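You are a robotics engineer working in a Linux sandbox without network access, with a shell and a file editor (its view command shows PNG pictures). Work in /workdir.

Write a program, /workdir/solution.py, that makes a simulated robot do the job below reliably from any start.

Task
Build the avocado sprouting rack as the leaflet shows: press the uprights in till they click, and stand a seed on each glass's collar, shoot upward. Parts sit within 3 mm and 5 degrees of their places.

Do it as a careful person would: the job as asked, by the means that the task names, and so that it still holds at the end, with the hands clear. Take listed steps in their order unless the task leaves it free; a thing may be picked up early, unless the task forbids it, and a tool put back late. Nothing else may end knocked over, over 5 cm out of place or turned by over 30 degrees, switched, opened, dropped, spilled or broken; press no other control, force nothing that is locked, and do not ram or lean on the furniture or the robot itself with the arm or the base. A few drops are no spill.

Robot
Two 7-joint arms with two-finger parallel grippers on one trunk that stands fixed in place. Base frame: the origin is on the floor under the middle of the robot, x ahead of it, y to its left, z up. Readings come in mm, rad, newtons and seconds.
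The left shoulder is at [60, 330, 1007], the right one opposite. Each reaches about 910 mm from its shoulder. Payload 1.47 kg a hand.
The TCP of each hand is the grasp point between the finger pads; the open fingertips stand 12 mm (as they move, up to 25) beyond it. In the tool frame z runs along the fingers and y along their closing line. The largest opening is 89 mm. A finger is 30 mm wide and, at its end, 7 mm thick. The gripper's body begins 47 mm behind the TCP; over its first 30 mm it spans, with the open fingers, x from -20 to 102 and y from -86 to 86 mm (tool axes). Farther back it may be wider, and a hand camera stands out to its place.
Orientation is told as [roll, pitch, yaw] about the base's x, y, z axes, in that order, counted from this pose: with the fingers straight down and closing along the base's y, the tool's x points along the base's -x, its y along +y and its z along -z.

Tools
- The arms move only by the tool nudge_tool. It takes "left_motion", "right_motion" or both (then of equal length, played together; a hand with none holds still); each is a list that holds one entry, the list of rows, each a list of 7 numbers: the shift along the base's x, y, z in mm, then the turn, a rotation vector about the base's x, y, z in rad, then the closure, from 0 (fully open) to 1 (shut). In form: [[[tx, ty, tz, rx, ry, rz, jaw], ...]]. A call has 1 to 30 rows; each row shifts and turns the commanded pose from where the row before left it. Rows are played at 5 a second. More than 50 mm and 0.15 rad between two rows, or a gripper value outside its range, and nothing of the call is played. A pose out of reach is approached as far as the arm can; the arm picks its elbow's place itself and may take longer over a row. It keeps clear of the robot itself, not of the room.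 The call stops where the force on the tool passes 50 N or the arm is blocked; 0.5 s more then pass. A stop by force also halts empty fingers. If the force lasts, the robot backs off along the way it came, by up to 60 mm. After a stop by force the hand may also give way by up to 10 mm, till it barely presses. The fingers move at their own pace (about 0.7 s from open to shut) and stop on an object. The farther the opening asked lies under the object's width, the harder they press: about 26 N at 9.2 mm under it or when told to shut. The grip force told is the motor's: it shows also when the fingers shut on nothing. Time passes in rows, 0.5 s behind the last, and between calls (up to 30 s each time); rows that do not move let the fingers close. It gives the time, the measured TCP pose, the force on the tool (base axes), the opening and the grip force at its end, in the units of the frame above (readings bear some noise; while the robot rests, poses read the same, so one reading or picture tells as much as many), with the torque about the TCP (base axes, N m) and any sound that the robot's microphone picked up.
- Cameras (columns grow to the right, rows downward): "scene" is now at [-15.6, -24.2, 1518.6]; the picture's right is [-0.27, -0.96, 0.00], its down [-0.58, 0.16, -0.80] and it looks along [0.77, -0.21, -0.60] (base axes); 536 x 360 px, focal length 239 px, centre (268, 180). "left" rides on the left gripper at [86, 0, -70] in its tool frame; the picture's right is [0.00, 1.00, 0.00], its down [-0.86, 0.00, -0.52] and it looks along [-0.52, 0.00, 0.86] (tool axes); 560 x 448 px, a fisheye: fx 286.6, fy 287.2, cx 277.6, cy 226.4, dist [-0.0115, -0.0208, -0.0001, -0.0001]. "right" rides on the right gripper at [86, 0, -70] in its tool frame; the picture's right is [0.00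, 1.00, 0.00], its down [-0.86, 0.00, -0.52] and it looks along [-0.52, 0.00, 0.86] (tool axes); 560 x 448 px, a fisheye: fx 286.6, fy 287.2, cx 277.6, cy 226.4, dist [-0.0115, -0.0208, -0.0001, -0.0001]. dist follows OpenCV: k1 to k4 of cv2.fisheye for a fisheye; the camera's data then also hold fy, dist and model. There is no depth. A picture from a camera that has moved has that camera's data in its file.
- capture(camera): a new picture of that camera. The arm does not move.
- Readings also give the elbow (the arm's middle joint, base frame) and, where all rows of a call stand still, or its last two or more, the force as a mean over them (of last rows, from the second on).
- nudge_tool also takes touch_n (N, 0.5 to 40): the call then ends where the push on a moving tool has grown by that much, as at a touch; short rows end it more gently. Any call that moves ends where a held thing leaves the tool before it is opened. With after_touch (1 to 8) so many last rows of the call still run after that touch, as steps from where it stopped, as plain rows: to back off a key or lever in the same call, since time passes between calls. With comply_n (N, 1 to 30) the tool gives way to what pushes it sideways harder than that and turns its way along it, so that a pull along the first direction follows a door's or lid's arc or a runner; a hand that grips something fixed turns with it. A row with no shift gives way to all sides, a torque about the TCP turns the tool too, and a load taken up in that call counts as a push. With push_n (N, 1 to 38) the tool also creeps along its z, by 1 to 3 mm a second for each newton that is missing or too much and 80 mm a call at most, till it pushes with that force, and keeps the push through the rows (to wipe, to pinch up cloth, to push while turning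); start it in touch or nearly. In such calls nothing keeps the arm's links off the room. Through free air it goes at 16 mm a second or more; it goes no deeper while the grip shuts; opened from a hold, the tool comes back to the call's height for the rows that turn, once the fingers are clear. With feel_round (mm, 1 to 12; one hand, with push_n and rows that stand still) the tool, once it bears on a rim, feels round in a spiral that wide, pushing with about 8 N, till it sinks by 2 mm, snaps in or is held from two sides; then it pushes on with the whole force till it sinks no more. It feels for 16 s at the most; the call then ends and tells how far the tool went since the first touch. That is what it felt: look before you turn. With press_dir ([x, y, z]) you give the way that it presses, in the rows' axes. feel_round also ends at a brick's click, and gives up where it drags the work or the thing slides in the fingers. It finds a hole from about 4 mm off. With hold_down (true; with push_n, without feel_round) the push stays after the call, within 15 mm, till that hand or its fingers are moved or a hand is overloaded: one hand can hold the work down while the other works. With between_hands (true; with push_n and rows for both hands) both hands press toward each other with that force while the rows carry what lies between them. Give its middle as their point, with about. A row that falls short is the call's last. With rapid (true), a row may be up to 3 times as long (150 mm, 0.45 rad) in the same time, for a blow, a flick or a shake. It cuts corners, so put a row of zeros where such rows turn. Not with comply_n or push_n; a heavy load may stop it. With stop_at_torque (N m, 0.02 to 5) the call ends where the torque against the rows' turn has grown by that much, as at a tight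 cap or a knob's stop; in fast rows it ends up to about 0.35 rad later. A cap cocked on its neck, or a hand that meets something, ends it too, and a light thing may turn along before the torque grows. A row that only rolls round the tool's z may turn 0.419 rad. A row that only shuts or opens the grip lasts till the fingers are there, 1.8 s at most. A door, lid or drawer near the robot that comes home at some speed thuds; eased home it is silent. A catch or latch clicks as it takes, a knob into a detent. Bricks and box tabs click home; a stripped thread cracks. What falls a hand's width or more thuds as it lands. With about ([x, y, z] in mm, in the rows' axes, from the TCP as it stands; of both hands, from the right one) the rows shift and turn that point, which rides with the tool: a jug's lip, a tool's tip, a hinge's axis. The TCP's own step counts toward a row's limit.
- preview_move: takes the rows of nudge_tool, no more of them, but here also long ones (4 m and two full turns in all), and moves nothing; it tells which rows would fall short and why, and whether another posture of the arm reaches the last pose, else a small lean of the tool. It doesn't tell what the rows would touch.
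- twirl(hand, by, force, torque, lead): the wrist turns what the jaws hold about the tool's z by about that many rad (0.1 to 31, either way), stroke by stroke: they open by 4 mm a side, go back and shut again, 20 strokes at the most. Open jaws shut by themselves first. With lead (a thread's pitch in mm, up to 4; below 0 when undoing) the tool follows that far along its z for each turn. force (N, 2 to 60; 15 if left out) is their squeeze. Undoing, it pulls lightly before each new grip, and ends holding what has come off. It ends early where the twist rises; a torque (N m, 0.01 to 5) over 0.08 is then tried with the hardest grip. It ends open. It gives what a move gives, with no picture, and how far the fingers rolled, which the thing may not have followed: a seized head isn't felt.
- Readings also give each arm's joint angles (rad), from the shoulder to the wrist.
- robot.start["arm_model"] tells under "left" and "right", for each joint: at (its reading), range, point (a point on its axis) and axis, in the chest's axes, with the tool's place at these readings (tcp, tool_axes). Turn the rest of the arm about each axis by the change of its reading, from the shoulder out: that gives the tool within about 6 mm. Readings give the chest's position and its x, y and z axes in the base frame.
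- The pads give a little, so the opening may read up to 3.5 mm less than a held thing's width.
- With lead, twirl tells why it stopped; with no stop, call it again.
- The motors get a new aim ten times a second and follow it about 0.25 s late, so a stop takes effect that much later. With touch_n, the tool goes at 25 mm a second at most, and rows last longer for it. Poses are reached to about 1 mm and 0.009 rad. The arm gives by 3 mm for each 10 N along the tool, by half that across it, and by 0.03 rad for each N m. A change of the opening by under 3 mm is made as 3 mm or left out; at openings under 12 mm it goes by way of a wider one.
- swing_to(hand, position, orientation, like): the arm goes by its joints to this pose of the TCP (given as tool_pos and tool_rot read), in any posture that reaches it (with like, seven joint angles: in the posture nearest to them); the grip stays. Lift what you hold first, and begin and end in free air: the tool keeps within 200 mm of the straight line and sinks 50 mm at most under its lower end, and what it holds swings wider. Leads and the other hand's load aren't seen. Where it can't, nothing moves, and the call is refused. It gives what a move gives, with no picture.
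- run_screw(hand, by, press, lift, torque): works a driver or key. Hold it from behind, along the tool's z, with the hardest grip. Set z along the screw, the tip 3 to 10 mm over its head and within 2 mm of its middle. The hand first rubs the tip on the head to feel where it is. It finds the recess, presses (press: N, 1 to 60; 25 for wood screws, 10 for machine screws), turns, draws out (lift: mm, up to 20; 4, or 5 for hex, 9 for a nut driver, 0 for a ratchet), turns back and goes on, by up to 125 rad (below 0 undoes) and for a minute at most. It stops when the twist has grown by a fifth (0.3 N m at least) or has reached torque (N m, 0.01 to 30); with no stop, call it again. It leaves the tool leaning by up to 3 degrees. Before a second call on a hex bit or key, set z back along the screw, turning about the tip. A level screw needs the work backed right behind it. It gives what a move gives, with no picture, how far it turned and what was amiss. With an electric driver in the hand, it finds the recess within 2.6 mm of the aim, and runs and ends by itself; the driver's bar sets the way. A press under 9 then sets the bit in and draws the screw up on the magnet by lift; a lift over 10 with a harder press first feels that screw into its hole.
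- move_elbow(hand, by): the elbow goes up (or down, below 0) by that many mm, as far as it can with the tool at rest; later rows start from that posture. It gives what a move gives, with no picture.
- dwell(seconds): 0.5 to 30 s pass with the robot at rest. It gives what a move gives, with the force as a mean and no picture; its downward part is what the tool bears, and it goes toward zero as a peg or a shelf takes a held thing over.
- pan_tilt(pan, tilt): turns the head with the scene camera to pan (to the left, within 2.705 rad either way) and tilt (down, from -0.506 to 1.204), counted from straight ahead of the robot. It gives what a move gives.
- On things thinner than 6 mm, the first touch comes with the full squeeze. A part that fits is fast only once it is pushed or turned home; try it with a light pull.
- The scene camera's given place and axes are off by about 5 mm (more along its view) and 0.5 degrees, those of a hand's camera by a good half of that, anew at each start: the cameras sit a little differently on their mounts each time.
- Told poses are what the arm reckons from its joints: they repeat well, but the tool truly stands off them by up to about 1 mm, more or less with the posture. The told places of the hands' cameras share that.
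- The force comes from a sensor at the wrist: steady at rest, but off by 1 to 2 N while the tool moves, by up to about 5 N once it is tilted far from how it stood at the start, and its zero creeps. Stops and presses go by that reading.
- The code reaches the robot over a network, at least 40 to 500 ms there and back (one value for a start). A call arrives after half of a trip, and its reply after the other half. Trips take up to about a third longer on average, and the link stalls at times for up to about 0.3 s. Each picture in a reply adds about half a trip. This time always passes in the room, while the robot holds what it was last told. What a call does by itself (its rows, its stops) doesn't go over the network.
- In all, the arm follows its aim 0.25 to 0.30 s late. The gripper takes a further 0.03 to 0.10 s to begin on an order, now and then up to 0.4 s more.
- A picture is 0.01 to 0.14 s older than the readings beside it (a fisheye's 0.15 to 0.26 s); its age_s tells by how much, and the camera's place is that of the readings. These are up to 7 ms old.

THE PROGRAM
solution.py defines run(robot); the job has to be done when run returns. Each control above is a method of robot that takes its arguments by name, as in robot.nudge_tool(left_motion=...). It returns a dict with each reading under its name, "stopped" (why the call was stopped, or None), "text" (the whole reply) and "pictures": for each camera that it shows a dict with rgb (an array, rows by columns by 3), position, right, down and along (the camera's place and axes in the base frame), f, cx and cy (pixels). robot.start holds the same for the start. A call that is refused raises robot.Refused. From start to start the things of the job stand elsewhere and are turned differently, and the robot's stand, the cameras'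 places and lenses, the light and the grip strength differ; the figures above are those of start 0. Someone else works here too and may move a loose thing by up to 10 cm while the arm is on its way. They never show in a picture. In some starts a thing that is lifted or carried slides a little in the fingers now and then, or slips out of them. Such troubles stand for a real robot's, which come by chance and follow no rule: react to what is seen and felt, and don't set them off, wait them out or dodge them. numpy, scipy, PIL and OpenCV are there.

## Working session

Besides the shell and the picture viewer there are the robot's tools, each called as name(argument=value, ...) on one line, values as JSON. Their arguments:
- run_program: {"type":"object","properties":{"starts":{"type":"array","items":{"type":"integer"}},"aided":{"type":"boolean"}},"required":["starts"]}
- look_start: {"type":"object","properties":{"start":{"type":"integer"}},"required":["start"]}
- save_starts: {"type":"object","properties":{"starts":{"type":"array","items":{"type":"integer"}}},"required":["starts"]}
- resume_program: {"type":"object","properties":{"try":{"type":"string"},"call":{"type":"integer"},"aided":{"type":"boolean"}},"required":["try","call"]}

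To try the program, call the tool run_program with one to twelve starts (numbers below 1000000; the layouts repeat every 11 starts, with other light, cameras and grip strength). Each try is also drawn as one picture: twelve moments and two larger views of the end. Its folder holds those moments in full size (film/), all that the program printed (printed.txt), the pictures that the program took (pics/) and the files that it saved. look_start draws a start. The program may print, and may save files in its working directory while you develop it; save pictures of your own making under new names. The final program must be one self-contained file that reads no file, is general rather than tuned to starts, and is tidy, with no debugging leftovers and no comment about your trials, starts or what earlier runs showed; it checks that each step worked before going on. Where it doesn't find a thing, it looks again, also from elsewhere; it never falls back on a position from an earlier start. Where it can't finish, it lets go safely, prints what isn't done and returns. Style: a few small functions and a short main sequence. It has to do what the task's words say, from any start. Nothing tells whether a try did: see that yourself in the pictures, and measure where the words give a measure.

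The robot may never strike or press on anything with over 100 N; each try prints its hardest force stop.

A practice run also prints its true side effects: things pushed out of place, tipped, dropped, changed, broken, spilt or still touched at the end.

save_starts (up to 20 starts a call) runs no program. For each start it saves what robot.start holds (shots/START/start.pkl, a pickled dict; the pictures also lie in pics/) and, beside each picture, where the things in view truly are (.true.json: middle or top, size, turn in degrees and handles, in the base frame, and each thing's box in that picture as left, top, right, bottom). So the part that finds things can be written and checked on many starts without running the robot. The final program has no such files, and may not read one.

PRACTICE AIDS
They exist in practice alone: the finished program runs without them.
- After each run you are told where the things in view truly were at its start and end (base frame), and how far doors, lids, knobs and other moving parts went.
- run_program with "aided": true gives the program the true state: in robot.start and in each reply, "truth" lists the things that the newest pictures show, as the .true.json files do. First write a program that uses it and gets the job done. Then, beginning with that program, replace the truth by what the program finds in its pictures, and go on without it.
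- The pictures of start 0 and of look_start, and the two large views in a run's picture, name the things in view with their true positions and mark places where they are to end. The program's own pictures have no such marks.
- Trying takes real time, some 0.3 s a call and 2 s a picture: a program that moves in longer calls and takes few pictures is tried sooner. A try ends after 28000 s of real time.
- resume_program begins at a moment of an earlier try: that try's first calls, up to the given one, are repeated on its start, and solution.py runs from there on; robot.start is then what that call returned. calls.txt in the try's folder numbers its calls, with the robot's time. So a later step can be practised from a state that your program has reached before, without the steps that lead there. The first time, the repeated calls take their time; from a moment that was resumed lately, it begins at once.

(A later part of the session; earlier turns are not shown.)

```bash
cd /workdir && sed -n 720,1090p dev/main.py
```

```text
        """The loose parts of one kind that the picture shows."""
        yaws = [0] if part.round else yaw_of(self.base @ part.seats[0]) + np.arange(-24, 25, 3 if part is RAIL else 8)
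        centre = np.r_[pic['position'][:2], self.base[2, 3] + part.rest]
        on_rack = carry(self.base, BASE.bulk)[:, :2]
        return [pose for pose in search(pic, part, centre, 210, yaws) if cdist(on_rack, [pose[:2, 3]]).min() > 10]

    def survey(self):
        """Looks from one place after another until as many loose parts are known as there are seats."""
        for arm, (x, y) in (view for pair in VIEWS for view in zip(self.arms, pair)):
            missing = [part for part in STEPS if len(self.loose[part]) < len(part.seats)]
            if missing:
                pic = self.view(arm, x, y)
            for part in missing:
                known, seen = self.loose[part], self.lying_about(pic, part)
                new = [pose for pose in seen if all(apart(pose, old) > part.radius for old in known)]
                self.loose[part] = (known + new)[:len(part.seats)]

    def seek(self, part):
        """Finds a part that has gone missing, however it lies; returns its pose and the pictures that show it."""
        others = self.loose[part] + [self.base @ seat for kind, seat in self.built if kind is part]
        found, lost_at = [], self.base if self.last_pose is None else self.last_pose
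        for x, y in ((inv(self.base) @ lost_at)[:2, 3], *PLACES):
            centre, arm = carry(self.base, (x, y, 0)), self.nearer_arm((x, y, 0))
            pics = [self.view(arm, x + dx, y + dy) for dx, dy in GLANCES]
            for score, pose in search_fallen(pics, part, centre, others, lost_at):
                if part.lowest(pose) < self.highest(pose, pose, part.top + part.radius) + 22:
                    found.append((score - 0.05 * sum(apart(pose, old) < 8 for old in self.tried), pose, pics))
            found.sort(key=lambda f: -f[0])
            if found and found[0][0] > 0.42:
                break
        if not found or found[0][0] < 0.3:
            raise Unfinished(f'one {part.name} cannot be found')
        self.tried.append(found[0][1])
        return found[0][1:]

    def standing(self, part, pose, pics):
        """The part's level pose if it stands on the table, else None."""
        turn = 0 if part.round else 2
        guesses = [level((*pose[:2, 3], self.base[2, 3] + rest), yaw_of(pose)) for rest in (0, part.rest)]
        seen, share = best_fit(pics, part.outlines, guesses, (4, 4, 0.03, 0.05, 0.05, 0.01 + turn))
        as_found = fit(pics, part.fallen, pose, [0.01] * 6, [2])[1]
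        return levelled(seen) if abs(pose[2, 3] - seen[2, 3]) < 8 and share > as_found - 0.1 else None

    def sight_rack(self, pic, part, seat, bodies):
        """The base's pose as told by the part that `part` sits on, or None where that isn't seen."""
        under = min((s for p, s in self.built if p is part.on), key=lambda s: apart(s, seat))
        bodies = bodies + [p.body(self.base @ s) for p, s in self.built if p.on is part.on]
        slack = (3, 3, 0.1, 0.01, 0.01, 0.01) if part.on.round else (3, 3, 0.5, 0.1, 0.1, 0.7)
        pose, share = fit([{**pic, 'blockers': pic['blockers'] + bodies}], part.on.in_rack, self.base @ under, slack)
        return pose @ inv(under) if share > 0.5 else None

    def gauge(self, part):
        """Notes from above how the parts of one kind sit, so that the next ones make up for most of their offset."""
        pic, reaches = self.view(self.arms[1], 0, 38), (10, 7, 5, 5, 5)
        covers = pic['blockers'] + [kind.body(self.base @ seat) for kind, seat in self.built if kind.round]
        rack, sure = fit([{**pic, 'blockers': covers}], LANDMARKS, self.base, (5, 5, 3, 0.6, 0.3, 1), reaches)
        for index, (kind, seat) in enumerate(self.built):
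            if kind is part:
                seen, share = fit([pic], part.in_rack, rack @ seat, (2, 2, 0.1, 0.01, 0.01, 0.01), reaches[2:])
                offset = (inv(rack @ seat) @ seen)[:3, 3] * (1, 1, 0)
                if min(sure, share) > 0.5 and np.linalg.norm(offset) < 3:
                    self.built[index] = (part, seat @ frame(0.7 * offset))

    # -- choosing a grip

    def choices(self, arm, poses, grip, opening, obstacles, lift, spare=20, twist=110):
        """(cost, pose) for each of a part's poses in which the arm can reach it with the given grip, the best first."""
        points, options = np.vstack([*fingers(opening), UNDERSIDE]), []
        for pose in poses:
            tool = pose @ grip
            askew, roll = arm.askew(tool), abs(tool[2, 1])
            clearance = carry(tool, UNDERSIDE)[:, 2].min() - self.base[2, 3]
            reached = arm.reaches(tool, spare) and arm.reaches(up(lift) @ tool, spare)
            if reached and askew < twist and roll < 0.5 and clearance > 2:
                squeeze = max(14 - min(clearance, room(carry(tool, points), obstacles)), 0)
                options.append((0.1 * askew + 30 * roll + 0.5 * squeeze ** 2, pose))
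        return sorted(options, key=lambda option: option[0])

    def barred(self, pose):
        """Whether the fingers have already found no room along this closing line."""
        return any(apart(pose, old) < 8 and abs(pose[:3, 1] @ old[:3, 1]) > 0.9 for old in self.cramped)

    def plan(self, part, seat):
        """Chooses the loose part, the arm, its opening, and the hand's lean and headings for taking and setting in."""
        plans, goal, rise = [], self.base @ seat, part.entry + 30
        for (index, pose), arm, lean in product(enumerate(self.loose[part]), self.arms, range(part.lean, 46, 2)):
            grip, obstacles, lift = grip_on(part, lean), self.obstacles(but=pose), goal[2, 3] - pose[2, 3] + rise
            takes = [take for take in pose @ part.turns() if not self.barred(take)]
            for put_cost, put in self.choices(arm, goal @ part.turns(), grip, part.width + 10, obstacles, rise, 35)[:1]:
                for opening, extra in ((part.width + 18, 0), (part.width + 8, 28)):
                    for take_cost, take in self.choices(arm, takes, grip, opening, obstacles, lift)[:1]:
                        cost = lean + take_cost + put_cost + extra + 0.02 * abs(pose[1, 3] - arm.shoulder[1])
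                        plans.append((cost, index, arm, grip, take, inv(self.base) @ put, opening))
        return min(plans, key=lambda plan: plan[0])[1:] if plans else None

    def free_spots(self, part, turn, yaws):
        """Poses in which the part, turned by `turn` and then by one of `yaws`, can be set down with room round it."""
        obstacles, spots = self.obstacles(), SPOTS[np.abs(SPOTS[:, 0]) + part.radius < BASE.radius]
        poses = [self.base @ level(spot, yaw) @ part.laid(turn) for spot in spots for yaw in yaws]
        return [pose for pose in poses
                if cdist(part.body(pose)[:, :2], obstacles[obstacles[:, 2] > part.lowest(pose) + 3, :2]).min() > 12]

    def roomy_choice(self, arm, part, poses, grip, opening, obstacles):
        """The best (cost, pose), as a list of one or none, at which the fingers can open and shut untouched."""
        bodies = [body for width in (part.width, opening - 8, opening) for body in fingers(width)]
        swept = carry(grip, np.vstack([UNDERSIDE, *bodies]))
        for cost, pose in self.choices(arm, poses, grip, opening, obstacles, 40, spare=10, twist=180):
            points = carry(pose, swept)
            if points[:, 2].min() > part.lowest(pose) + 1.5 and room(points, obstacles) > 2.5:
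                return [(cost, pose)]
        return []

    def plan_rescue(self, part, pose, sideways):
        """Chooses the arm, the grip and the spot for standing a part up or, at a cost, for laying it down better."""
        square = yaw_of(part.seats[0]) + np.array([-30, -15, 0, 15, 30, 150, 165, 180, 195, 210])
        goals = [(0, self.free_spots(part, up(0), range(0, 360, 20) if part.round else square))]
        if tilt_of(pose) > 45:
            goals += [(60, self.free_spots(part, frame(turn=(0, 90, 0)) @ inv(sideways), (20, 40, 140, 160)))]
        plans, obstacles = [], self.obstacles()
        for arm, lean, ahead in product(self.arms, range(-130, 131, 5), (14, 10, 6, 2, -2)):
            grip = sideways @ grip_on(part, lean, ahead)
            grip_cost = 0.1 * abs(lean - 20 - tilt_of(pose) / 2) - ahead
            takes = self.roomy_choice(arm, part, pose @ part.turns(), grip, part.width + 18, obstacles)
            for (take_cost, take), (extra, spots) in product(takes, goals):
                for put_cost, put in self.roomy_choice(arm, part, spots, grip, part.width + 10, obstacles):
                    plans.append((grip_cost + take_cost + put_cost + extra + 0.03 * put[0, 3], arm, grip, take, put))
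        if not plans:
            raise Unfinished(f'a fallen {part.name} is out of reach')
        return min(plans, key=lambda plan: plan[0])[1:]

    # -- handling a part

    def pick(self, arm, part, pose, grip):
        """Looks at the part from just above and again with the fingers round it; takes it and returns its pose."""
        slack = (4, 4, 1 if part is RAIL else 0.03, 0.05, 0.05, 0.01 if part.round else 2)
        shifts = grid(range(-100, 101, 10) if part is RAIL else [0], [0], [0])
        seen, share = best_fit([arm.look()], part.outlines, [pose @ frame(shift) for shift in shifts], slack)
        if share < 0.5 or apart(seen, pose) > 8:
            raise Trouble(f'the {part.name} is not where it was seen')
        pose = levelled(seen)
        arm.move(up(part.top - part.low + 4) @ pose @ grip)
        if arm.lower((pose @ grip)[2, 3], 5, 5) and arm.tool[2, 3] > (pose @ grip)[2, 3] + 3:
            self.cramped.append(pose)
            raise Trouble(f'the fingers met something on their way down to the {part.name}')
        seen, share = fit([arm.look()], part.outlines, pose, slack)
        if share < 0.4 or apart(seen, pose) > 3:
            raise Trouble(f'the {part.name} is not between the fingers')
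        arm.take(part, levelled(seen), grip)
        return levelled(seen)

    def measure(self, arm, seat):
        """Finds from new pictures where the rack is and how the held part lies; returns whether the rack was seen."""
        part, pivot = arm.part, up(arm.part.hold)
        watcher = self.post_watcher(arm, seat) if part is UPRIGHT else None
        pics, held = [arm.look()], part.body(arm.tool @ inv(arm.grip))
        base = self.sight_rack(pics[0], part, seat, [held])
        if base is None:
            return False
        if watcher:
            side = watcher.look()
            other = self.sight_rack(side, part, seat, [held, *arm.finger_bodies(), carry(arm.tool, HOUSING)])
            if other is not None:
                side['blockers'] += [*arm.finger_bodies(), carry(arm.tool, HOUSING)]
                pics.append(shifted(side, base @ inv(other)))
        self.base = level((*base[:2, 3], self.base[2, 3]), yaw_of(base))
        if part is not SEED:
            outlines, taken = moved(part.in_hand, inv(pivot)), arm.tool @ inv(arm.taken) @ pivot
            fits = [fit(pics, outlines, taken @ slide, (3, 0.4, 3, 0.3, 4, 0.4), (6, 4, 3, 2, 2)) for slide in SLIDES]
            seen, share = max(fits, key=lambda f: f[1] + 0.04 * (f is fits[0]))
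            if share > 0.45:
                arm.grip = pivot @ inv(seen) @ arm.tool
        return True

    def post_watcher(self, arm, seat):
        """Puts the other hand where its camera sees the held upright and its slot from the side."""
        watcher = self.other(arm)
        place = level((self.base @ seat)[:3, 3], yaw_of(self.base) - 90 - 68 * watcher.sign)
        self.travel(watcher, place @ frame((-165, 0, 105)) @ hand(45), opening=FULL_OPENING)
        return watcher

    def set_in(self, arm, home):
        """Lowers the held part till it touches, hopping round on a rim; returns whether it ends in its seat."""
        part = arm.part
        for hop in HOPS if part.snug else HOPS[:1]:
            if hop.any():
                aside = home @ inv(arm.grip) @ frame(hop) @ arm.grip
                arm.move(up(arm.tool[2, 3] + 5 - aside[2, 3]) @ aside, pace=3)
            touched = arm.lower(home[2, 3] - 9, 2, 4 if part.round else 6)
            arm.check_held()
            if not touched or arm.tool[2, 3] < home[2, 3] + part.short:
                return touched
        return False

    def insert(self, arm, seat):
        """Carries the held part to its seat, lines it up and sets it in; tries again where it catches."""
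        part = arm.part
        for dx, dy, twist in NUDGES:
            self.travel(arm, arm.within_reach(self.base @ frame((0, part.stage, part.entry + 30)) @ seat @ arm.grip))
            if not self.measure(arm, seat):
                self.find_rack(self.view(arm, 40 * arm.sign, 60))
                continue
            home = self.base @ frame((dx, dy, 0)) @ seat @ level(yaw=np.degrees(twist / part.radius)) @ arm.grip
            if not arm.reaches(home, 5):
                break
            self.travel(arm, up(part.entry + 5) @ home)
            if self.set_in(arm, home):
                return True
            arm.move(up(part.entry + 20) @ home, pace=15)
        return False

    def put_back(self, arm, pose):
        """Sets the held part down where it stood or, if the way there is barred, on what lies below."""
        with suppress(Trouble):
            self.travel(arm, arm.within_reach(up(25) @ pose @ arm.grip))
        arm.lower((pose @ arm.grip)[2, 3] - 10, 2, 4)

    def press(self, arm, seat):
        """Presses on the upright with the shut fingertips till it clicks, steering against the arm's sideways give."""
        top = self.base @ seat @ up(UPRIGHT.top)
        for lean in range(8, 60, 2):
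            tool = top @ hand(lean) @ frame((15, 0, -tip(0)))
            if arm.reaches(up(30) @ tool):
                break
        arm.move(up(25) @ tool)
        arm.set_fingers(0)
        arm.move(up(5) @ tool, pace=8)
        start, idle, clicks, sent = arm.tool[:3, 3], arm.force, self.clicks(), np.zeros(3)
        for depth in range(7, 45, 3):
            give, force = arm.tool[:3, 3] - start - sent, arm.force - idle
            if self.clicks() > clicks or force[2] > 30:
                break
            drift = (give[:2] - 0.3 * force[:2]) / max(give[2], 4) * (give[2] + 3)
            arm.shift(np.r_[-drift, -depth] - sent, 2)
            sent = np.r_[-drift, -depth]
        arm.shift(-sent + (0, 0, 25), 10)

    def clicks(self):
        return sum(arm.clicks for arm in self.arms)

    def click_in(self, arm, seat, clicks):
        """Presses the upright till more than `clicks` clicks have been heard."""
        for _ in range(3):
            if self.clicks() == clicks:
                self.press(arm, seat)
        if self.clicks() == clicks:
            raise Unfinished('an upright does not click')

    def seated(self, arm, part, seat):
        """Whether the part is seen in its seat, from where the hand is or else from above."""
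        goal, outlines = self.base @ seat @ up(part.hold), moved(part.in_rack, up(-part.hold))
        guesses, slack = [goal], (3, 3, 3, 1.5, 1.5, 0.01 if part.round else 1)
        if part is SEED:
            guesses = [goal @ frame(turn=turn) for turn in grid((-10, 0, 10), (-10, 0, 10), [0])]
            slack = (3, 3, 0.7, 6, 6, 0.01)
        for look in (arm.look, lambda: self.view(arm, seat[0, 3], 60)):
            seen, share = best_fit([look()], outlines, guesses, slack)
            if share > 0.5 and apart(seen, goal) < 3 and abs(seen[2, 3] - goal[2, 3]) < 5 and tilt_of(seen) < 5:
                return True
        return False

    def inspect(self, part):
        """Opens again the seats of those collars or seeds that have been knocked out of place."""
        for index, (kind, seat) in reversed(list(enumerate(self.built))):
            if kind is part and part in (COLLAR, SEED) and not self.seated(self.nearer_arm(seat[:3, 3]), part, seat):
                self.open[part].append(self.built.pop(index)[1])

    def fit_part(self, part):
        """Fetches one loose part and sets it into the open seat that is farthest from where the parts lie."""
        self.open[part].sort(key=lambda seat: apart(self.base @ seat, self.loose[part][0]))
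        plan = self.plan(part, self.open[part][-1])
        if plan is None:
            return self.stand_up(part, self.loose[part].pop())
        index, arm, grip, pose, goal, opening = plan
        self.park(self.other(arm))
        self.travel(arm, up(part.top - part.low + 10) @ pose @ grip, opening=opening)
        self.last_pose = self.loose[part].pop(index)
        clicks, done = self.clicks(), False
        try:
            pose = self.pick(arm, part, pose, grip)
            done = self.insert(arm, goal)
        finally:
            if arm.holds() and not done:
                self.put_back(arm, pose)
            self.release(arm, part)
        if not done:
            raise Trouble(f'the {part.name} does not go into its place')
        if part is UPRIGHT:
            self.click_in(arm, goal, clicks)
        elif not self.seated(arm, part, goal):
            raise Trouble(f'the {part.name} does not sit in its place')
        self.built.append((part, self.open[part].pop()))

    def release(self, arm, part):
        if arm.part:
            self.last_pose = arm.tool @ inv(arm.grip)
        arm.let_go(part)

    def stand_up(self, part, pose):
        """Takes a part as it lies and sets it down on a free spot, on its foot where one move allows that."""
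        held, sideways = part, up(0)
        if part is UPRIGHT and abs(pose[2, 1]) > abs(pose[2, 0]):
            held, sideways = replace(part, width=56, hold=45), level(yaw=90)
        if part is RAIL:    # by the web between its middle holes, which needs no room beside it
            held, sideways = replace(part, width=36), level(yaw=90)
        self.cramped.clear()
        arm, grip, pose, spot = self.plan_rescue(held, pose, sideways)
        self.park(self.other(arm))
        try:
            self.swoop(arm, up(40) @ pose @ grip, opening=held.width + 18)
            pics, middle = [arm.look()], frame(carry(pose, (0, 0, part.top / 2)))
            seen, _ = fit(pics, moved(part.fallen, inv(middle) @ pose), middle, (2, 2, 0.05, 0.05, 0.05, 2))
            pose = seen @ inv(middle) @ pose
            if filled(pics, part, pose) < 0.6:
                raise Trouble(f'the {part.name} is not where it was seen')
            arm.move(up(40) @ pose @ grip)
            arm.lower((pose @ grip)[2, 3], 3, 4)
            arm.take(held, pose, grip)
            self.swoop(arm, up(15) @ spot @ arm.grip)
            arm.check_held()
        finally:
            if arm.holds():
                arm.lower((spot @ arm.grip)[2, 3] - 8, 2, 3)
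            self.release(arm, held)
            self.rise(arm)
        if tilt_of(spot) < 1:
            self.loose[part].append(spot)

    def retrieve(self, part):
        """Seeks a missing part; one that stands counts as loose again, any other is stood up to be sought anew."""
        self.inspect(part)
        pose, pics = self.seek(part)
        self.park_both()
        level_pose = self.standing(part, pose, pics)
        if level_pose is None:
            self.stand_up(part, pose)
        else:
            self.loose[part].append(level_pose)

    def build(self, part):
        """Fills all seats of one kind of part."""
        if part.on is not BASE:
            with suppress(Trouble):
                self.gauge(part.on)
        for _ in range(len(part.seats) + 16):
            try:
                if len(self.loose[part]) < len(self.open[part]):
                    self.retrieve(part)
                else:
                    self.fit_part(part)
            except Trouble as trouble:
                print(f'Trying again: {trouble}.')
                self.park_both()
            if not self.open[part]:
                return
        raise Unfinished(f'one {part.name} could not be put in place')


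def run(robot):
    job = Job(robot)
    try:
        for arm in job.arms:
            arm.swing(arm.home)
        job.get_bearings()
        job.survey()
        for part in STEPS:
            job.build(part)
        print('The rack is built.')
    except (Trouble, Unfinished, robot.Refused) as trouble:
        left = ', '.join(f'{len(seats)} x {part.name}' for part, seats in job.open.items() if seats)
        print(f'Not done: {left} ({trouble}).')
    job.park_both()
```

```bash
cd /workdir && cat > dev/unused.py <<'E'
import ast,sys,collections
src=open(sys.argv[1]).read(); t=ast.parse(src)
loads=collections.Counter(); defs=set()
for n in ast.walk(t):
    if isinstance(n,ast.Name):
        if isinstance(n.ctx,ast.Load): loads[n.id]+=1
        else: defs.add(n.id)
    elif isinstance(n,ast.Attribute):
        if isinstance(n.ctx,ast.Load): loads[n.attr]+=1
        else: defs.add(n.attr)
    elif isinstance(n,(ast.FunctionDef,ast.ClassDef)): defs.add(n.name)
    elif isinstance(n,ast.arg): defs.add(n.arg)
    elif isinstance(n,ast.alias): defs.add(n.asname or n.name)
print(sorted(d for d in defs if not loads[d]))
# unused locals per function
for f in ast.walk(t):
    if isinstance(f,ast.FunctionDef):
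        st={n.id for n in ast.walk(f) if isinstance(n,ast.Name) and isinstance(n.ctx,ast.Store)}|{a.arg for a in f.args.args}
        ld={n.id for n in ast.walk(f) if isinstance(n,ast.Name) and isinstance(n.ctx,ast.Load)}
        u=st-ld-{'_','self'}
        if u: print(f.name,u)
E
python3 dev/unused.py dev/main.py; cp dev/main.py solution.py; cmp dev/main.py solution.py && echo installed; cat dev/offs4.py; ls | head -30
```

```text
['_', '__init__', '__post_init__']
installed
import sys, glob, pickle, re, numpy as np
np.set_printoptions(suppress=True,linewidth=200,precision=2)
H=np.array([-105,-35,35,105]); names=('sprouting glass','seed collar','sprouted seed'); A=[]
for d in sorted(sum([glob.glob(f'/workdir/runs/{p}*') for p in sys.argv[1:]],[])):
    try: F=pickle.load(open(d+'/fits.pkl','rb')); log=open(d+'/log.txt').read()
    except Exception: continue
    if 'The rack is built' not in log: continue
    T=[t for f in F for t in f['truth']][::-1]
    b=next(t for t in T if t['name']=='rack base'); r=next(t for t in T if t['name']=='rack rail')
    def at(name,p): return np.array(next(t for t in T if t['name']==name and np.linalg.norm(np.array(t['centre'][:2])-p[:2])<20 and t['centre'][2]>810)['centre'][:2])
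    yaw=float(re.findall(r'BEARINGS \[[^\]]*\] \[\s*\S+\s+\S+\s+(\S+?)\s*\]',log)[-1]); a=np.radians(yaw)
    u=np.array([np.cos(a),np.sin(a)]); S=[b['centre'][:2]+h*u for h in H]
    P=np.array([[at(n,s)-s for s in S] for n in names]); rail=np.array(r['centre'][:2])-b['centre'][:2]
    A.append(np.concatenate([np.tile(rail,(1,4,1)),P]))
    D=np.diff(A[-1],axis=0).mean(1)
    print(d.split('/')[-1].ljust(13),'rail',rail,'g-r',D[0],'c-g',D[1],'s-c',D[2],'| s-b',P[2].mean(0),'max',np.linalg.norm(P[2],axis=1).max().round(1))
A=np.array(A); D=np.diff(A,axis=1)
for i,n in enumerate(('g-r','c-g','s-c')): print(n,'mean',D[:,i].mean((0,1)),'between',D[:,i].mean(1).std(0),'within',np.sqrt(D[:,i].var(1,ddof=1).mean(0)))
for i,n in enumerate(('r-b','g-b','c-b','s-b')): print(n,'mean',A[:,i].mean((0,1)),'sd',A[:,i].std((0,1)),'between',A[:,i].mean(1).std(0),'within',np.sqrt(A[:,i].var(1,ddof=1).mean(0)),'>2.5:',(np.linalg.norm(A[:,i],axis=-1)>2.5).sum(),'>3:',(np.linalg.norm(A[:,i],axis=-1)>3).sum(),'of',A[:,i,:,0].size)
dev
pics
runs
shots
solution.py
start0
```

run_program(starts=[112,113,114,115,116,117,118,119,120,121,122,123])

```text
start 112: the program ran to its end; ended at 592 s after 260 calls; force stops 0; side effects: none; picture: runs/047_start112/film.png
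truly, at the start (base frame, mm): rack base middle [695.0, -7.0, 764.0], turned -90.0 degrees; sprouting glass middle [691.0, 233.0, 806.0], turned -90.0 degrees; sprouting glass middle [691.0, 313.0, 806.0], turned -90.0 degrees; sprouting glass middle [771.0, 233.0, 806.0], turned -90.0 degrees; sprouting glass middle [771.0, 313.0, 806.0], turned -90.0 degrees; rack rail middle [585.0, -6.0, 760.0], turned -90.0 degrees; seed collar middle [585.0, -241.0, 763.0], turned -90.0 degrees; sprouted seed middle [741.0, -242.0, 785.0], turned -90.0 degrees; seed collar middle [584.0, -326.0, 763.0], turned -90.0 degrees; sprouted seed middle [741.0, -312.0, 785.0], turned -40.0 degrees; seed collar middle [667.0, -242.0, 763.0], turned -90.0 degrees; sprouted seed middle [809.0, -242.0, 785.0], turned 10.0 degrees; seed collar middle [666.0, -327.0, 763.0], turned -90.0 degrees; sprouted seed middle [809.0, -312.0, 785.0], turned 60.0 degrees; rack upright middle [594.0, 306.0, 800.0], turned -90.0 degrees; rack upright middle [594.0, 242.0, 800.0], turned -90.0 degrees
truly, at the end (base frame, mm): rack base middle [695.0, -7.0, 764.0], turned -90.0 degrees; sprouting glass middle [696.0, 29.0, 813.0], turned -101.0 degrees; sprouting glass middle [694.0, -41.0, 813.0], turned -120.0 degrees; sprouting glass middle [696.0, 99.0, 813.0], turned -130.0 degrees; sprouting glass middle [694.0, -112.0, 813.0], turned -121.0 degrees; rack rail middle [695.0, -6.0, 830.0], turned -90.0 degrees; seed collar middle [695.0, -42.0, 867.0], turned -50.0 degrees; sprouted seed middle [695.0, -42.0, 894.0], turned -120.0 degrees; seed collar middle [696.0, 29.0, 867.0], turned -41.0 degrees; sprouted seed middle [696.0, 29.0, 894.0], turned -11.0 degrees; seed collar middle [694.0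, -112.0, 867.0], turned -81.0 degrees; sprouted seed middle [694.0, -111.0, 894.0], turned 0.0 degrees; seed collar middle [695.0, 98.0, 867.0], turned -51.0 degrees; sprouted seed middle [695.0, 99.0, 894.0], turned 89.0 degrees; rack upright middle [695.0, -157.0, 803.0], turned -90.0 degrees; rack upright middle [695.0, 143.0, 803.0], turned -90.0 degrees
The rack is built.

start 113: the program ran to its end; ended at 604 s after 289 calls; force stops 0; side effects: none; picture: runs/047_start113/film.png
truly, at the start (base frame, mm): rack base middle [703.0, -35.0, 764.0], turned -88.0 degrees; sprouting glass middle [688.0, 204.0, 806.0], turned -88.0 degrees; sprouting glass middle [684.0, 284.0, 806.0], turned -88.0 degrees; sprouting glass middle [768.0, 208.0, 806.0], turned -88.0 degrees; sprouting glass middle [764.0, 288.0, 806.0], turned -88.0 degrees; rack rail middle [593.0, -40.0, 760.0], turned -88.0 degrees; seed collar middle [603.0, -275.0, 763.0], turned -88.0 degrees; sprouted seed middle [759.0, -268.0, 785.0], turned -88.0 degrees; seed collar middle [607.0, -360.0, 763.0], turned -88.0 degrees; sprouted seed middle [762.0, -338.0, 785.0], turned -38.0 degrees; seed collar middle [685.0, -271.0, 763.0], turned -88.0 degrees; sprouted seed middle [827.0, -265.0, 785.0], turned 12.0 degrees; seed collar middle [689.0, -356.0, 763.0], turned -88.0 degrees; sprouted seed middle [830.0, -335.0, 785.0], turned 62.0 degrees; rack upright middle [588.0, 272.0, 800.0], turned -88.0 degrees; rack upright middle [590.0, 208.0, 800.0], turned -88.0 degrees
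truly, at the end (base frame, mm): rack base middle [703.0, -35.0, 764.0], turned -87.0 degrees; sprouting glass middle [698.0, 69.0, 813.0], turned -126.0 degrees; sprouting glass middle [705.0, -71.0, 813.0], turned -125.0 degrees; sprouting glass middle [701.0, -2.0, 813.0], turned -105.0 degrees; sprouting glass middle [708.0, -141.0, 813.0], turned -125.0 degrees; rack rail middle [702.0, -36.0, 830.0], turned -88.0 degrees; seed collar middle [705.0, -70.0, 867.0], turned -46.0 degrees; sprouted seed middle [704.0, -70.0, 894.0], turned -116.0 degrees; seed collar middle [701.0, -1.0, 867.0], turned -45.0 degrees; sprouted seed middle [701.0, 0.0, 894.0], turned -36.0 degrees; seed collar middle [708.0, -140.0, 867.0], turned -55.0 degrees; sprouted seed middle [708.0, -139.0, 894.0], turned 25.0 degrees; seed collar middle [698.0, 69.0, 867.0], turned -55.0 degrees; sprouted seed middle [699.0, 69.0, 894.0], turned 84.0 degrees; rack upright middle [697.0, 115.0, 803.0], turned -88.0 degrees; rack upright middle [710.0, -185.0, 803.0], turned -87.0 degrees
Trying again: the seed is not where it was seen.
The rack is built.

start 114: the program ran to its end; ended at 779 s after 340 calls; force stops 0; side effects: none; picture: runs/047_start114/film.png
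truly, at the start (base frame, mm): rack base middle [698.0, -78.0, 764.0], turned -90.0 degrees; sprouting glass middle [692.0, 162.0, 806.0], turned -90.0 degrees; sprouting glass middle [691.0, 242.0, 806.0], turned -90.0 degrees; sprouting glass middle [772.0, 162.0, 806.0], turned -90.0 degrees; sprouting glass middle [771.0, 242.0, 806.0], turned -90.0 degrees; rack rail middle [588.0, -79.0, 760.0], turned -90.0 degrees; seed collar middle [590.0, -314.0, 763.0], turned -90.0 degrees; sprouted seed middle [746.0, -313.0, 785.0], turned -90.0 degrees; seed collar middle [590.0, -399.0, 763.0], turned -90.0 degrees; sprouted seed middle [746.0, -383.0, 785.0], turned -40.0 degrees; seed collar middle [672.0, -313.0, 763.0], turned -90.0 degrees; sprouted seed middle [814.0, -312.0, 785.0], turned 10.0 degrees; seed collar middle [672.0, -398.0, 763.0], turned -90.0 degrees; sprouted seed middle [814.0, -382.0, 785.0], turned 60.0 degrees; rack upright middle [594.0, 233.0, 800.0], turned -90.0 degrees; rack upright middle [595.0, 169.0, 800.0], turned -90.0 degrees
truly, at the end (base frame, mm): rack base middle [698.0, -78.0, 764.0], turned -90.0 degrees; sprouting glass middle [698.0, 28.0, 813.0], turned -129.0 degrees; sprouting glass middle [700.0, -183.0, 813.0], turned -119.0 degrees; sprouting glass middle [699.0, -42.0, 813.0], turned -110.0 degrees; sprouting glass middle [699.0, -112.0, 813.0], turned -119.0 degrees; rack rail middle [699.0, -77.0, 830.0], turned -90.0 degrees; seed collar middle [699.0, 27.0, 867.0], turned -59.0 degrees; sprouted seed middle [699.0, -44.0, 894.0], turned -19.0 degrees; seed collar middle [699.0, -43.0, 867.0], turned -20.0 degrees; sprouted seed middle [699.0, 26.0, 894.0], turned 10.0 degrees; seed collar middle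 [699.0, -184.0, 867.0], turned -79.0 degrees; sprouted seed middle [699.0, -112.0, 894.0], turned 11.0 degrees; seed collar middle [699.0, -113.0, 867.0], turned -39.0 degrees; sprouted seed middle [699.0, -183.0, 895.0], turned -11.0 degrees; rack upright middle [697.0, 72.0, 803.0], turned -90.0 degrees; rack upright middle [699.0, -228.0, 803.0], turned -89.0 degrees
Trying again: the rail is not where it was seen.
Trying again: the fingers met something on their way down to the rail.
The rack is built.

start 115: the program ran to its end; ended at 639 s after 285 calls; force stops 0; side effects: none; picture: runs/047_start115/film.png
truly, at the start (base frame, mm): rack base middle [703.0, -30.0, 764.0], turned -87.0 degrees; sprouting glass middle [686.0, 209.0, 806.0], turned -87.0 degrees; sprouting glass middle [681.0, 289.0, 806.0], turned -87.0 degrees; sprouting glass middle [765.0, 214.0, 806.0], turned -87.0 degrees; sprouting glass middle [761.0, 293.0, 806.0], turned -87.0 degrees; rack rail middle [593.0, -36.0, 760.0], turned -87.0 degrees; seed collar middle [605.0, -270.0, 763.0], turned -87.0 degrees; sprouted seed middle [761.0, -262.0, 785.0], turned -87.0 degrees; seed collar middle [610.0, -355.0, 763.0], turned -87.0 degrees; sprouted seed middle [765.0, -332.0, 785.0], turned -37.0 degrees; seed collar middle [687.0, -266.0, 763.0], turned -87.0 degrees; sprouted seed middle [829.0, -259.0, 785.0], turned 13.0 degrees; seed collar middle [692.0, -351.0, 763.0], turned -87.0 degrees; sprouted seed middle [833.0, -329.0, 785.0], turned 63.0 degrees; rack upright middle [585.0, 276.0, 800.0], turned -87.0 degrees; rack upright middle [588.0, 212.0, 800.0], turned -87.0 degrees
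truly, at the end (base frame, mm): rack base middle [703.0, -30.0, 764.0], turned -87.0 degrees; sprouting glass middle [697.0, 75.0, 813.0], turned -124.0 degrees; sprouting glass middle [705.0, -65.0, 813.0], turned -124.0 degrees; sprouting glass middle [701.0, 6.0, 813.0], turned -104.0 degrees; sprouting glass middle [709.0, -134.0, 813.0], turned -123.0 degrees; rack rail middle [702.0, -30.0, 830.0], turned -87.0 degrees; seed collar middle [704.0, -65.0, 867.0], turned -54.0 degrees; sprouted seed middle [701.0, 4.0, 894.0], turned -74.0 degrees; seed collar middle [701.0, 6.0, 867.0], turned -30.0 degrees; sprouted seed middle [696.0, 75.0, 894.0], turned -23.0 degrees; seed collar middle [708.0, -134.0, 867.0], turned -50.0 degrees; sprouted seed middle [707.0, -134.0, 894.0], turned 5.0 degrees; seed collar middle [697.0, 75.0, 867.0], turned -53.0 degrees; sprouted seed middle [704.0, -64.0, 894.0], turned 63.0 degrees; rack upright middle [695.0, 120.0, 803.0], turned -87.0 degrees; rack upright middle [711.0, -180.0, 803.0], turned -87.0 degrees
Trying again: the right arm was stopped in row 5 (right hand): the held thing left the tool; the commanded pose is now the measured one.
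The rack is built.

start 116: the program ran to its end; ended at 812 s after 307 calls; force stops 0; side effects: none; picture: runs/047_start116/film.png
truly, at the start (base frame, mm): rack base middle [695.0, -80.0, 764.0], turned -90.0 degrees; sprouting glass middle [692.0, 160.0, 806.0], turned -90.0 degrees; sprouting glass middle [692.0, 240.0, 806.0], turned -90.0 degrees; sprouting glass middle [772.0, 160.0, 806.0], turned -90.0 degrees; sprouting glass middle [772.0, 240.0, 806.0], turned -90.0 degrees; rack rail middle [585.0, -79.0, 760.0], turned -90.0 degrees; seed collar middle [583.0, -314.0, 763.0], turned -90.0 degrees; sprouted seed middle [739.0, -315.0, 785.0], turned -90.0 degrees; seed collar middle [582.0, -399.0, 763.0], turned -90.0 degrees; sprouted seed middle [738.0, -385.0, 785.0], turned -40.0 degrees; seed collar middle [665.0, -314.0, 763.0], turned -90.0 degrees; sprouted seed middle [807.0, -316.0, 785.0], turned 10.0 degrees; seed collar middle [664.0, -399.0, 763.0], turned -90.0 degrees; sprouted seed middle [806.0, -386.0, 785.0], turned 60.0 degrees; rack upright middle [595.0, 233.0, 800.0], turned -90.0 degrees; rack upright middle [595.0, 169.0, 800.0], turned -90.0 degrees
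truly, at the end (base frame, mm): rack base middle [695.0, -80.0, 764.0], turned -90.0 degrees; sprouting glass middle [695.0, 25.0, 813.0], turned -121.0 degrees; sprouting glass middle [693.0, -185.0, 813.0], turned -121.0 degrees; sprouting glass middle [694.0, -46.0, 813.0], turned -111.0 degrees; sprouting glass middle [695.0, -115.0, 813.0], turned -120.0 degrees; rack rail middle [694.0, -80.0, 830.0], turned -90.0 degrees; seed collar middle [695.0, 25.0, 867.0], turned -61.0 degrees; sprouted seed middle [694.0, -185.0, 895.0], turned -118.0 degrees; seed collar middle [694.0, -45.0, 867.0], turned -11.0 degrees; sprouted seed middle [694.0, 25.0, 894.0], turned -10.0 degrees; seed collar middle [693.0, -186.0, 867.0], turned -80.0 degrees; sprouted seed middle [694.0, -115.0, 894.0], turned -52.0 degrees; seed collar middle [694.0, -116.0, 867.0], turned -41.0 degrees; sprouted seed middle [694.0, -45.0, 894.0], turned 45.0 degrees; rack upright middle [696.0, 70.0, 803.0], turned -90.0 degrees; rack upright middle [694.0, -230.0, 803.0], turned -90.0 degrees
Trying again: the seed is not where it was seen.
The rack is built.

start 117: the program ran to its end; ended at 597 s after 259 calls; force stops 0; side effects: none; picture: runs/047_start117/film.png
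truly, at the start (base frame, mm): rack base middle [698.0, -38.0, 764.0], turned -88.0 degrees; sprouting glass middle [686.0, 201.0, 806.0], turned -88.0 degrees; sprouting glass middle [684.0, 281.0, 806.0], turned -88.0 degrees; sprouting glass middle [766.0, 204.0, 806.0], turned -88.0 degrees; sprouting glass middle [764.0, 284.0, 806.0], turned -88.0 degrees; rack rail middle [588.0, -41.0, 760.0], turned -88.0 degrees; seed collar middle [594.0, -276.0, 763.0], turned -88.0 degrees; sprouted seed middle [750.0, -272.0, 785.0], turned -88.0 degrees; seed collar middle [596.0, -361.0, 763.0], turned -88.0 degrees; sprouted seed middle [752.0, -342.0, 785.0], turned -38.0 degrees; seed collar middle [676.0, -274.0, 763.0], turned -88.0 degrees; sprouted seed middle [818.0, -270.0, 785.0], turned 12.0 degrees; seed collar middle [678.0, -359.0, 763.0], turned -88.0 degrees; sprouted seed middle [820.0, -340.0, 785.0], turned 62.0 degrees; rack upright middle [587.0, 271.0, 800.0], turned -88.0 degrees; rack upright middle [589.0, 207.0, 800.0], turned -88.0 degrees
truly, at the end (base frame, mm): rack base middle [697.0, -38.0, 764.0], turned -89.0 degrees; sprouting glass middle [694.0, 66.0, 813.0], turned -127.0 degrees; sprouting glass middle [698.0, -74.0, 813.0], turned -126.0 degrees; sprouting glass middle [696.0, -3.0, 813.0], turned -107.0 degrees; sprouting glass middle [701.0, -142.0, 813.0], turned -127.0 degrees; rack rail middle [697.0, -38.0, 830.0], turned -88.0 degrees; seed collar middle [697.0, -73.0, 867.0], turned -47.0 degrees; sprouted seed middle [697.0, -72.0, 894.0], turned -56.0 degrees; seed collar middle [697.0, -2.0, 867.0], turned -37.0 degrees; sprouted seed middle [695.0, -2.0, 894.0], turned 4.0 degrees; seed collar middle [700.0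, -142.0, 867.0], turned -57.0 degrees; sprouted seed middle [700.0, -142.0, 894.0], turned 13.0 degrees; seed collar middle [694.0, 67.0, 867.0], turned -57.0 degrees; sprouted seed middle [695.0, 67.0, 894.0], turned 93.0 degrees; rack upright middle [693.0, 112.0, 803.0], turned -89.0 degrees; rack upright middle [701.0, -188.0, 803.0], turned -89.0 degrees
The rack is built.

start 118: the program ran to its end; ended at 517 s after 259 calls; force stops 0; side effects: none; picture: runs/047_start118/film.png
truly, at the start (base frame, mm): rack base middle [699.0, -30.0, 764.0], turned -90.0 degrees; sprouting glass middle [692.0, 210.0, 806.0], turned -90.0 degrees; sprouting glass middle [691.0, 290.0, 806.0], turned -90.0 degrees; sprouting glass middle [772.0, 211.0, 806.0], turned -90.0 degrees; sprouting glass middle [771.0, 291.0, 806.0], turned -90.0 degrees; rack rail middle [589.0, -30.0, 760.0], turned -90.0 degrees; seed collar middle [590.0, -265.0, 763.0], turned -90.0 degrees; sprouted seed middle [746.0, -264.0, 785.0], turned -90.0 degrees; seed collar middle [591.0, -350.0, 763.0], turned -90.0 degrees; sprouted seed middle [747.0, -334.0, 785.0], turned -40.0 degrees; seed collar middle [672.0, -265.0, 763.0], turned -90.0 degrees; sprouted seed middle [814.0, -264.0, 785.0], turned 10.0 degrees; seed collar middle [673.0, -350.0, 763.0], turned -90.0 degrees; sprouted seed middle [815.0, -334.0, 785.0], turned 60.0 degrees; rack upright middle [594.0, 282.0, 800.0], turned -90.0 degrees; rack upright middle [595.0, 218.0, 800.0], turned -90.0 degrees
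truly, at the end (base frame, mm): rack base middle [698.0, -29.0, 764.0], turned -89.0 degrees; sprouting glass middle [697.0, 76.0, 813.0], turned -129.0 degrees; sprouting glass middle [698.0, -64.0, 813.0], turned -129.0 degrees; sprouting glass middle [698.0, 6.0, 813.0], turned -109.0 degrees; sprouting glass middle [699.0, -133.0, 813.0], turned -129.0 degrees; rack rail middle [697.0, -29.0, 830.0], turned -89.0 degrees; seed collar middle [697.0, -64.0, 867.0], turned -49.0 degrees; sprouted seed middle [697.0, -64.0, 894.0], turned -128.0 degrees; seed collar middle [696.0, 75.0, 867.0], turned -58.0 degrees; sprouted seed middle [697.0, 5.0, 894.0], turned -9.0 degrees; seed collar middle [698.0, -134.0, 867.0], turned -58.0 degrees; sprouted seed middle [698.0, -133.0, 894.0], turned 1.0 degrees; seed collar middle [698.0, 6.0, 867.0], turned -39.0 degrees; sprouted seed middle [696.0, 77.0, 894.0], turned 91.0 degrees; rack upright middle [697.0, 121.0, 803.0], turned -89.0 degrees; rack upright middle [699.0, -179.0, 803.0], turned -89.0 degrees
The rack is built.

start 119: the program ran to its end; ended at 614 s after 279 calls; force stops 0; side effects: none; picture: runs/047_start119/film.png
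truly, at the start (base frame, mm): rack base middle [710.0, -78.0, 764.0], turned -88.0 degrees; sprouting glass middle [695.0, 161.0, 806.0], turned -88.0 degrees; sprouting glass middle [692.0, 241.0, 806.0], turned -88.0 degrees; sprouting glass middle [775.0, 165.0, 806.0], turned -88.0 degrees; sprouting glass middle [772.0, 244.0, 806.0], turned -88.0 degrees; rack rail middle [600.0, -83.0, 760.0], turned -88.0 degrees; seed collar middle [610.0, -318.0, 763.0], turned -88.0 degrees; sprouted seed middle [766.0, -311.0, 785.0], turned -88.0 degrees; seed collar middle [614.0, -403.0, 763.0], turned -88.0 degrees; sprouted seed middle [769.0, -381.0, 785.0], turned -38.0 degrees; seed collar middle [692.0, -314.0, 763.0], turned -88.0 degrees; sprouted seed middle [834.0, -308.0, 785.0], turned 12.0 degrees; seed collar middle [696.0, -399.0, 763.0], turned -88.0 degrees; sprouted seed middle [837.0, -378.0, 785.0], turned 62.0 degrees; rack upright middle [596.0, 229.0, 800.0], turned -88.0 degrees; rack upright middle [598.0, 165.0, 800.0], turned -88.0 degrees
truly, at the end (base frame, mm): rack base middle [710.0, -78.0, 764.0], turned -88.0 degrees; sprouting glass middle [707.0, 26.0, 813.0], turned -126.0 degrees; sprouting glass middle [716.0, -184.0, 813.0], turned -116.0 degrees; sprouting glass middle [709.0, -44.0, 813.0], turned -106.0 degrees; sprouting glass middle [713.0, -114.0, 813.0], turned -115.0 degrees; rack rail middle [711.0, -78.0, 830.0], turned -88.0 degrees; seed collar middle [708.0, 26.0, 867.0], turned -55.0 degrees; sprouted seed middle [710.0, -45.0, 894.0], turned -33.0 degrees; seed collar middle [710.0, -44.0, 867.0], turned -26.0 degrees; sprouted seed middle [708.0, 26.0, 894.0], turned -10.0 degrees; seed collar middle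 [716.0, -183.0, 867.0], turned -176.0 degrees; sprouted seed middle [713.0, -113.0, 894.0], turned 34.0 degrees; seed collar middle [714.0, -114.0, 867.0], turned -35.0 degrees; sprouted seed middle [716.0, -181.0, 894.0], turned 74.0 degrees; rack upright middle [704.0, 72.0, 803.0], turned -88.0 degrees; rack upright middle [717.0, -228.0, 803.0], turned -88.0 degrees
Trying again: the seed is not between the fingers.
The rack is built.

start 120: the program ran to its end; ended at 632 s after 286 calls; force stops 0; side effects: none; picture: runs/047_start120/film.png
truly, at the start (base frame, mm): rack base middle [704.0, -57.0, 764.0], turned -87.0 degrees; sprouting glass middle [687.0, 183.0, 806.0], turned -87.0 degrees; sprouting glass middle [683.0, 262.0, 806.0], turned -87.0 degrees; sprouting glass middle [767.0, 186.0, 806.0], turned -87.0 degrees; sprouting glass middle [763.0, 266.0, 806.0], turned -87.0 degrees; rack rail middle [594.0, -62.0, 760.0], turned -87.0 degrees; seed collar middle [605.0, -297.0, 763.0], turned -87.0 degrees; sprouted seed middle [761.0, -289.0, 785.0], turned -87.0 degrees; seed collar middle [609.0, -382.0, 763.0], turned -87.0 degrees; sprouted seed middle [764.0, -359.0, 785.0], turned -37.0 degrees; seed collar middle [687.0, -293.0, 763.0], turned -87.0 degrees; sprouted seed middle [829.0, -286.0, 785.0], turned 13.0 degrees; seed collar middle [691.0, -378.0, 763.0], turned -87.0 degrees; sprouted seed middle [832.0, -356.0, 785.0], turned 63.0 degrees; rack upright middle [586.0, 250.0, 800.0], turned -87.0 degrees; rack upright middle [589.0, 186.0, 800.0], turned -87.0 degrees
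truly, at the end (base frame, mm): rack base middle [704.0, -57.0, 764.0], turned -87.0 degrees; sprouting glass middle [699.0, 49.0, 813.0], turned -125.0 degrees; sprouting glass middle [709.0, -161.0, 813.0], turned -114.0 degrees; sprouting glass middle [702.0, -21.0, 813.0], turned -104.0 degrees; sprouting glass middle [705.0, -92.0, 813.0], turned -115.0 degrees; rack rail middle [704.0, -56.0, 830.0], turned -87.0 degrees; seed collar middle [699.0, 48.0, 867.0], turned -54.0 degrees; sprouted seed middle [706.0, -90.0, 894.0], turned -63.0 degrees; seed collar middle [706.0, -91.0, 867.0], turned -25.0 degrees; sprouted seed middle [702.0, -22.0, 894.0], turned -23.0 degrees; seed collar middle [710.0, -161.0, 867.0], turned -54.0 degrees; sprouted seed middle [709.0, -162.0, 894.0], turned 5.0 degrees; seed collar middle [702.0, -22.0, 867.0], turned -35.0 degrees; sprouted seed middle [699.0, 47.0, 894.0], turned 126.0 degrees; rack upright middle [696.0, 93.0, 803.0], turned -87.0 degrees; rack upright middle [711.0, -207.0, 803.0], turned -87.0 degrees
Trying again: the seed is not where it was seen.
The rack is built.

start 121: the program ran to its end; ended at 640 s after 292 calls; force stops 0; side effects: none; picture: runs/047_start121/film.png
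truly, at the start (base frame, mm): rack base middle [702.0, -64.0, 764.0], turned -90.0 degrees; sprouting glass middle [695.0, 176.0, 806.0], turned -90.0 degrees; sprouting glass middle [695.0, 256.0, 806.0], turned -90.0 degrees; sprouting glass middle [775.0, 176.0, 806.0], turned -90.0 degrees; sprouting glass middle [775.0, 256.0, 806.0], turned -90.0 degrees; rack rail middle [592.0, -65.0, 760.0], turned -90.0 degrees; seed collar middle [594.0, -300.0, 763.0], turned -90.0 degrees; sprouted seed middle [750.0, -299.0, 785.0], turned -90.0 degrees; seed collar middle [594.0, -385.0, 763.0], turned -90.0 degrees; sprouted seed middle [750.0, -369.0, 785.0], turned -40.0 degrees; seed collar middle [676.0, -300.0, 763.0], turned -90.0 degrees; sprouted seed middle [818.0, -299.0, 785.0], turned 10.0 degrees; seed collar middle [676.0, -385.0, 763.0], turned -90.0 degrees; sprouted seed middle [818.0, -369.0, 785.0], turned 60.0 degrees; rack upright middle [598.0, 247.0, 800.0], turned -90.0 degrees; rack upright middle [598.0, 183.0, 800.0], turned -90.0 degrees
truly, at the end (base frame, mm): rack base middle [702.0, -64.0, 764.0], turned -90.0 degrees; sprouting glass middle [702.0, 41.0, 813.0], turned -130.0 degrees; sprouting glass middle [704.0, -169.0, 813.0], turned -120.0 degrees; sprouting glass middle [703.0, -30.0, 813.0], turned -109.0 degrees; sprouting glass middle [702.0, -99.0, 813.0], turned -119.0 degrees; rack rail middle [703.0, -64.0, 830.0], turned -90.0 degrees; seed collar middle [703.0, 40.0, 867.0], turned -59.0 degrees; sprouted seed middle [704.0, -100.0, 894.0], turned -57.0 degrees; seed collar middle [703.0, -30.0, 867.0], turned -30.0 degrees; sprouted seed middle [703.0, -30.0, 894.0], turned -40.0 degrees; seed collar middle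 [704.0, -169.0, 867.0], turned -49.0 degrees; sprouted seed middle [703.0, 40.0, 894.0], turned 60.0 degrees; seed collar middle [703.0, -99.0, 867.0], turned -139.0 degrees; sprouted seed middle [705.0, -168.0, 894.0], turned 64.0 degrees; rack upright middle [701.0, 86.0, 803.0], turned -90.0 degrees; rack upright middle [703.0, -214.0, 803.0], turned -90.0 degrees
Trying again: the seed is not where it was seen.
The rack is built.

start 122: the program ran to its end; ended at 555 s after 263 calls; force stops 0; side effects: none; picture: runs/047_start122/film.png
truly, at the start (base frame, mm): rack base middle [705.0, -77.0, 764.0], turned -87.0 degrees; sprouting glass middle [687.0, 163.0, 806.0], turned -87.0 degrees; sprouting glass middle [683.0, 242.0, 806.0], turned -87.0 degrees; sprouting glass middle [767.0, 167.0, 806.0], turned -87.0 degrees; sprouting glass middle [763.0, 247.0, 806.0], turned -87.0 degrees; rack rail middle [595.0, -83.0, 760.0], turned -87.0 degrees; seed collar middle [608.0, -317.0, 763.0], turned -87.0 degrees; sprouted seed middle [763.0, -309.0, 785.0], turned -87.0 degrees; seed collar middle [612.0, -402.0, 763.0], turned -87.0 degrees; sprouted seed middle [767.0, -379.0, 785.0], turned -37.0 degrees; seed collar middle [690.0, -313.0, 763.0], turned -87.0 degrees; sprouted seed middle [831.0, -305.0, 785.0], turned 13.0 degrees; seed collar middle [694.0, -398.0, 763.0], turned -87.0 degrees; sprouted seed middle [835.0, -375.0, 785.0], turned 63.0 degrees; rack upright middle [586.0, 229.0, 800.0], turned -87.0 degrees; rack upright middle [590.0, 165.0, 800.0], turned -87.0 degrees
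truly, at the end (base frame, mm): rack base middle [704.0, -77.0, 764.0], turned -87.0 degrees; sprouting glass middle [698.0, 28.0, 813.0], turned -124.0 degrees; sprouting glass middle [710.0, -181.0, 813.0], turned -113.0 degrees; sprouting glass middle [703.0, -41.0, 813.0], turned -114.0 degrees; sprouting glass middle [706.0, -111.0, 813.0], turned -113.0 degrees; rack rail middle [704.0, -76.0, 830.0], turned -87.0 degrees; seed collar middle [699.0, 29.0, 867.0], turned -53.0 degrees; sprouted seed middle [702.0, -40.0, 894.0], turned -51.0 degrees; seed collar middle [702.0, -41.0, 867.0], turned -23.0 degrees; sprouted seed middle [699.0, 28.0, 894.0], turned 27.0 degrees; seed collar middle [710.0, -180.0, 867.0], turned -53.0 degrees; sprouted seed middle [707.0, -112.0, 894.0], turned 17.0 degrees; seed collar middle [706.0, -112.0, 867.0], turned -33.0 degrees; sprouted seed middle [710.0, -180.0, 894.0], turned 66.0 degrees; rack upright middle [697.0, 73.0, 803.0], turned -87.0 degrees; rack upright middle [712.0, -226.0, 803.0], turned -87.0 degrees
The rack is built.

start 123: the program ran to its end; ended at 524 s after 263 calls; force stops 0; side effects: none; picture: runs/047_start123/film.png
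truly, at the start (base frame, mm): rack base middle [695.0, -7.0, 764.0], turned -90.0 degrees; sprouting glass middle [691.0, 233.0, 806.0], turned -90.0 degrees; sprouting glass middle [691.0, 313.0, 806.0], turned -90.0 degrees; sprouting glass middle [771.0, 233.0, 806.0], turned -90.0 degrees; sprouting glass middle [771.0, 313.0, 806.0], turned -90.0 degrees; rack rail middle [585.0, -6.0, 760.0], turned -90.0 degrees; seed collar middle [585.0, -241.0, 763.0], turned -90.0 degrees; sprouted seed middle [741.0, -242.0, 785.0], turned -90.0 degrees; seed collar middle [584.0, -326.0, 763.0], turned -90.0 degrees; sprouted seed middle [741.0, -312.0, 785.0], turned -40.0 degrees; seed collar middle [667.0, -242.0, 763.0], turned -90.0 degrees; sprouted seed middle [809.0, -242.0, 785.0], turned 10.0 degrees; seed collar middle [666.0, -327.0, 763.0], turned -90.0 degrees; sprouted seed middle [809.0, -312.0, 785.0], turned 60.0 degrees; rack upright middle [594.0, 306.0, 800.0], turned -90.0 degrees; rack upright middle [594.0, 242.0, 800.0], turned -90.0 degrees
truly, at the end (base frame, mm): rack base middle [695.0, -7.0, 764.0], turned -90.0 degrees; sprouting glass middle [696.0, 28.0, 813.0], turned -100.0 degrees; sprouting glass middle [695.0, -112.0, 813.0], turned -121.0 degrees; sprouting glass middle [697.0, 98.0, 813.0], turned -131.0 degrees; sprouting glass middle [696.0, -41.0, 813.0], turned -121.0 degrees; rack rail middle [696.0, -6.0, 830.0], turned -90.0 degrees; seed collar middle [695.0, -42.0, 867.0], turned -50.0 degrees; sprouted seed middle [694.0, -41.0, 894.0], turned -98.0 degrees; seed collar middle [696.0, 28.0, 867.0], turned -41.0 degrees; sprouted seed middle [695.0, 29.0, 894.0], turned -21.0 degrees; seed collar middle [695.0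, -112.0, 867.0], turned -81.0 degrees; sprouted seed middle [694.0, -111.0, 894.0], turned 0.0 degrees; seed collar middle [696.0, 97.0, 867.0], turned -61.0 degrees; sprouted seed middle [696.0, 98.0, 894.0], turned 88.0 degrees; rack upright middle [695.0, -157.0, 803.0], turned -90.0 degrees; rack upright middle [696.0, 143.0, 803.0], turned -90.0 degrees
The rack is built.
```

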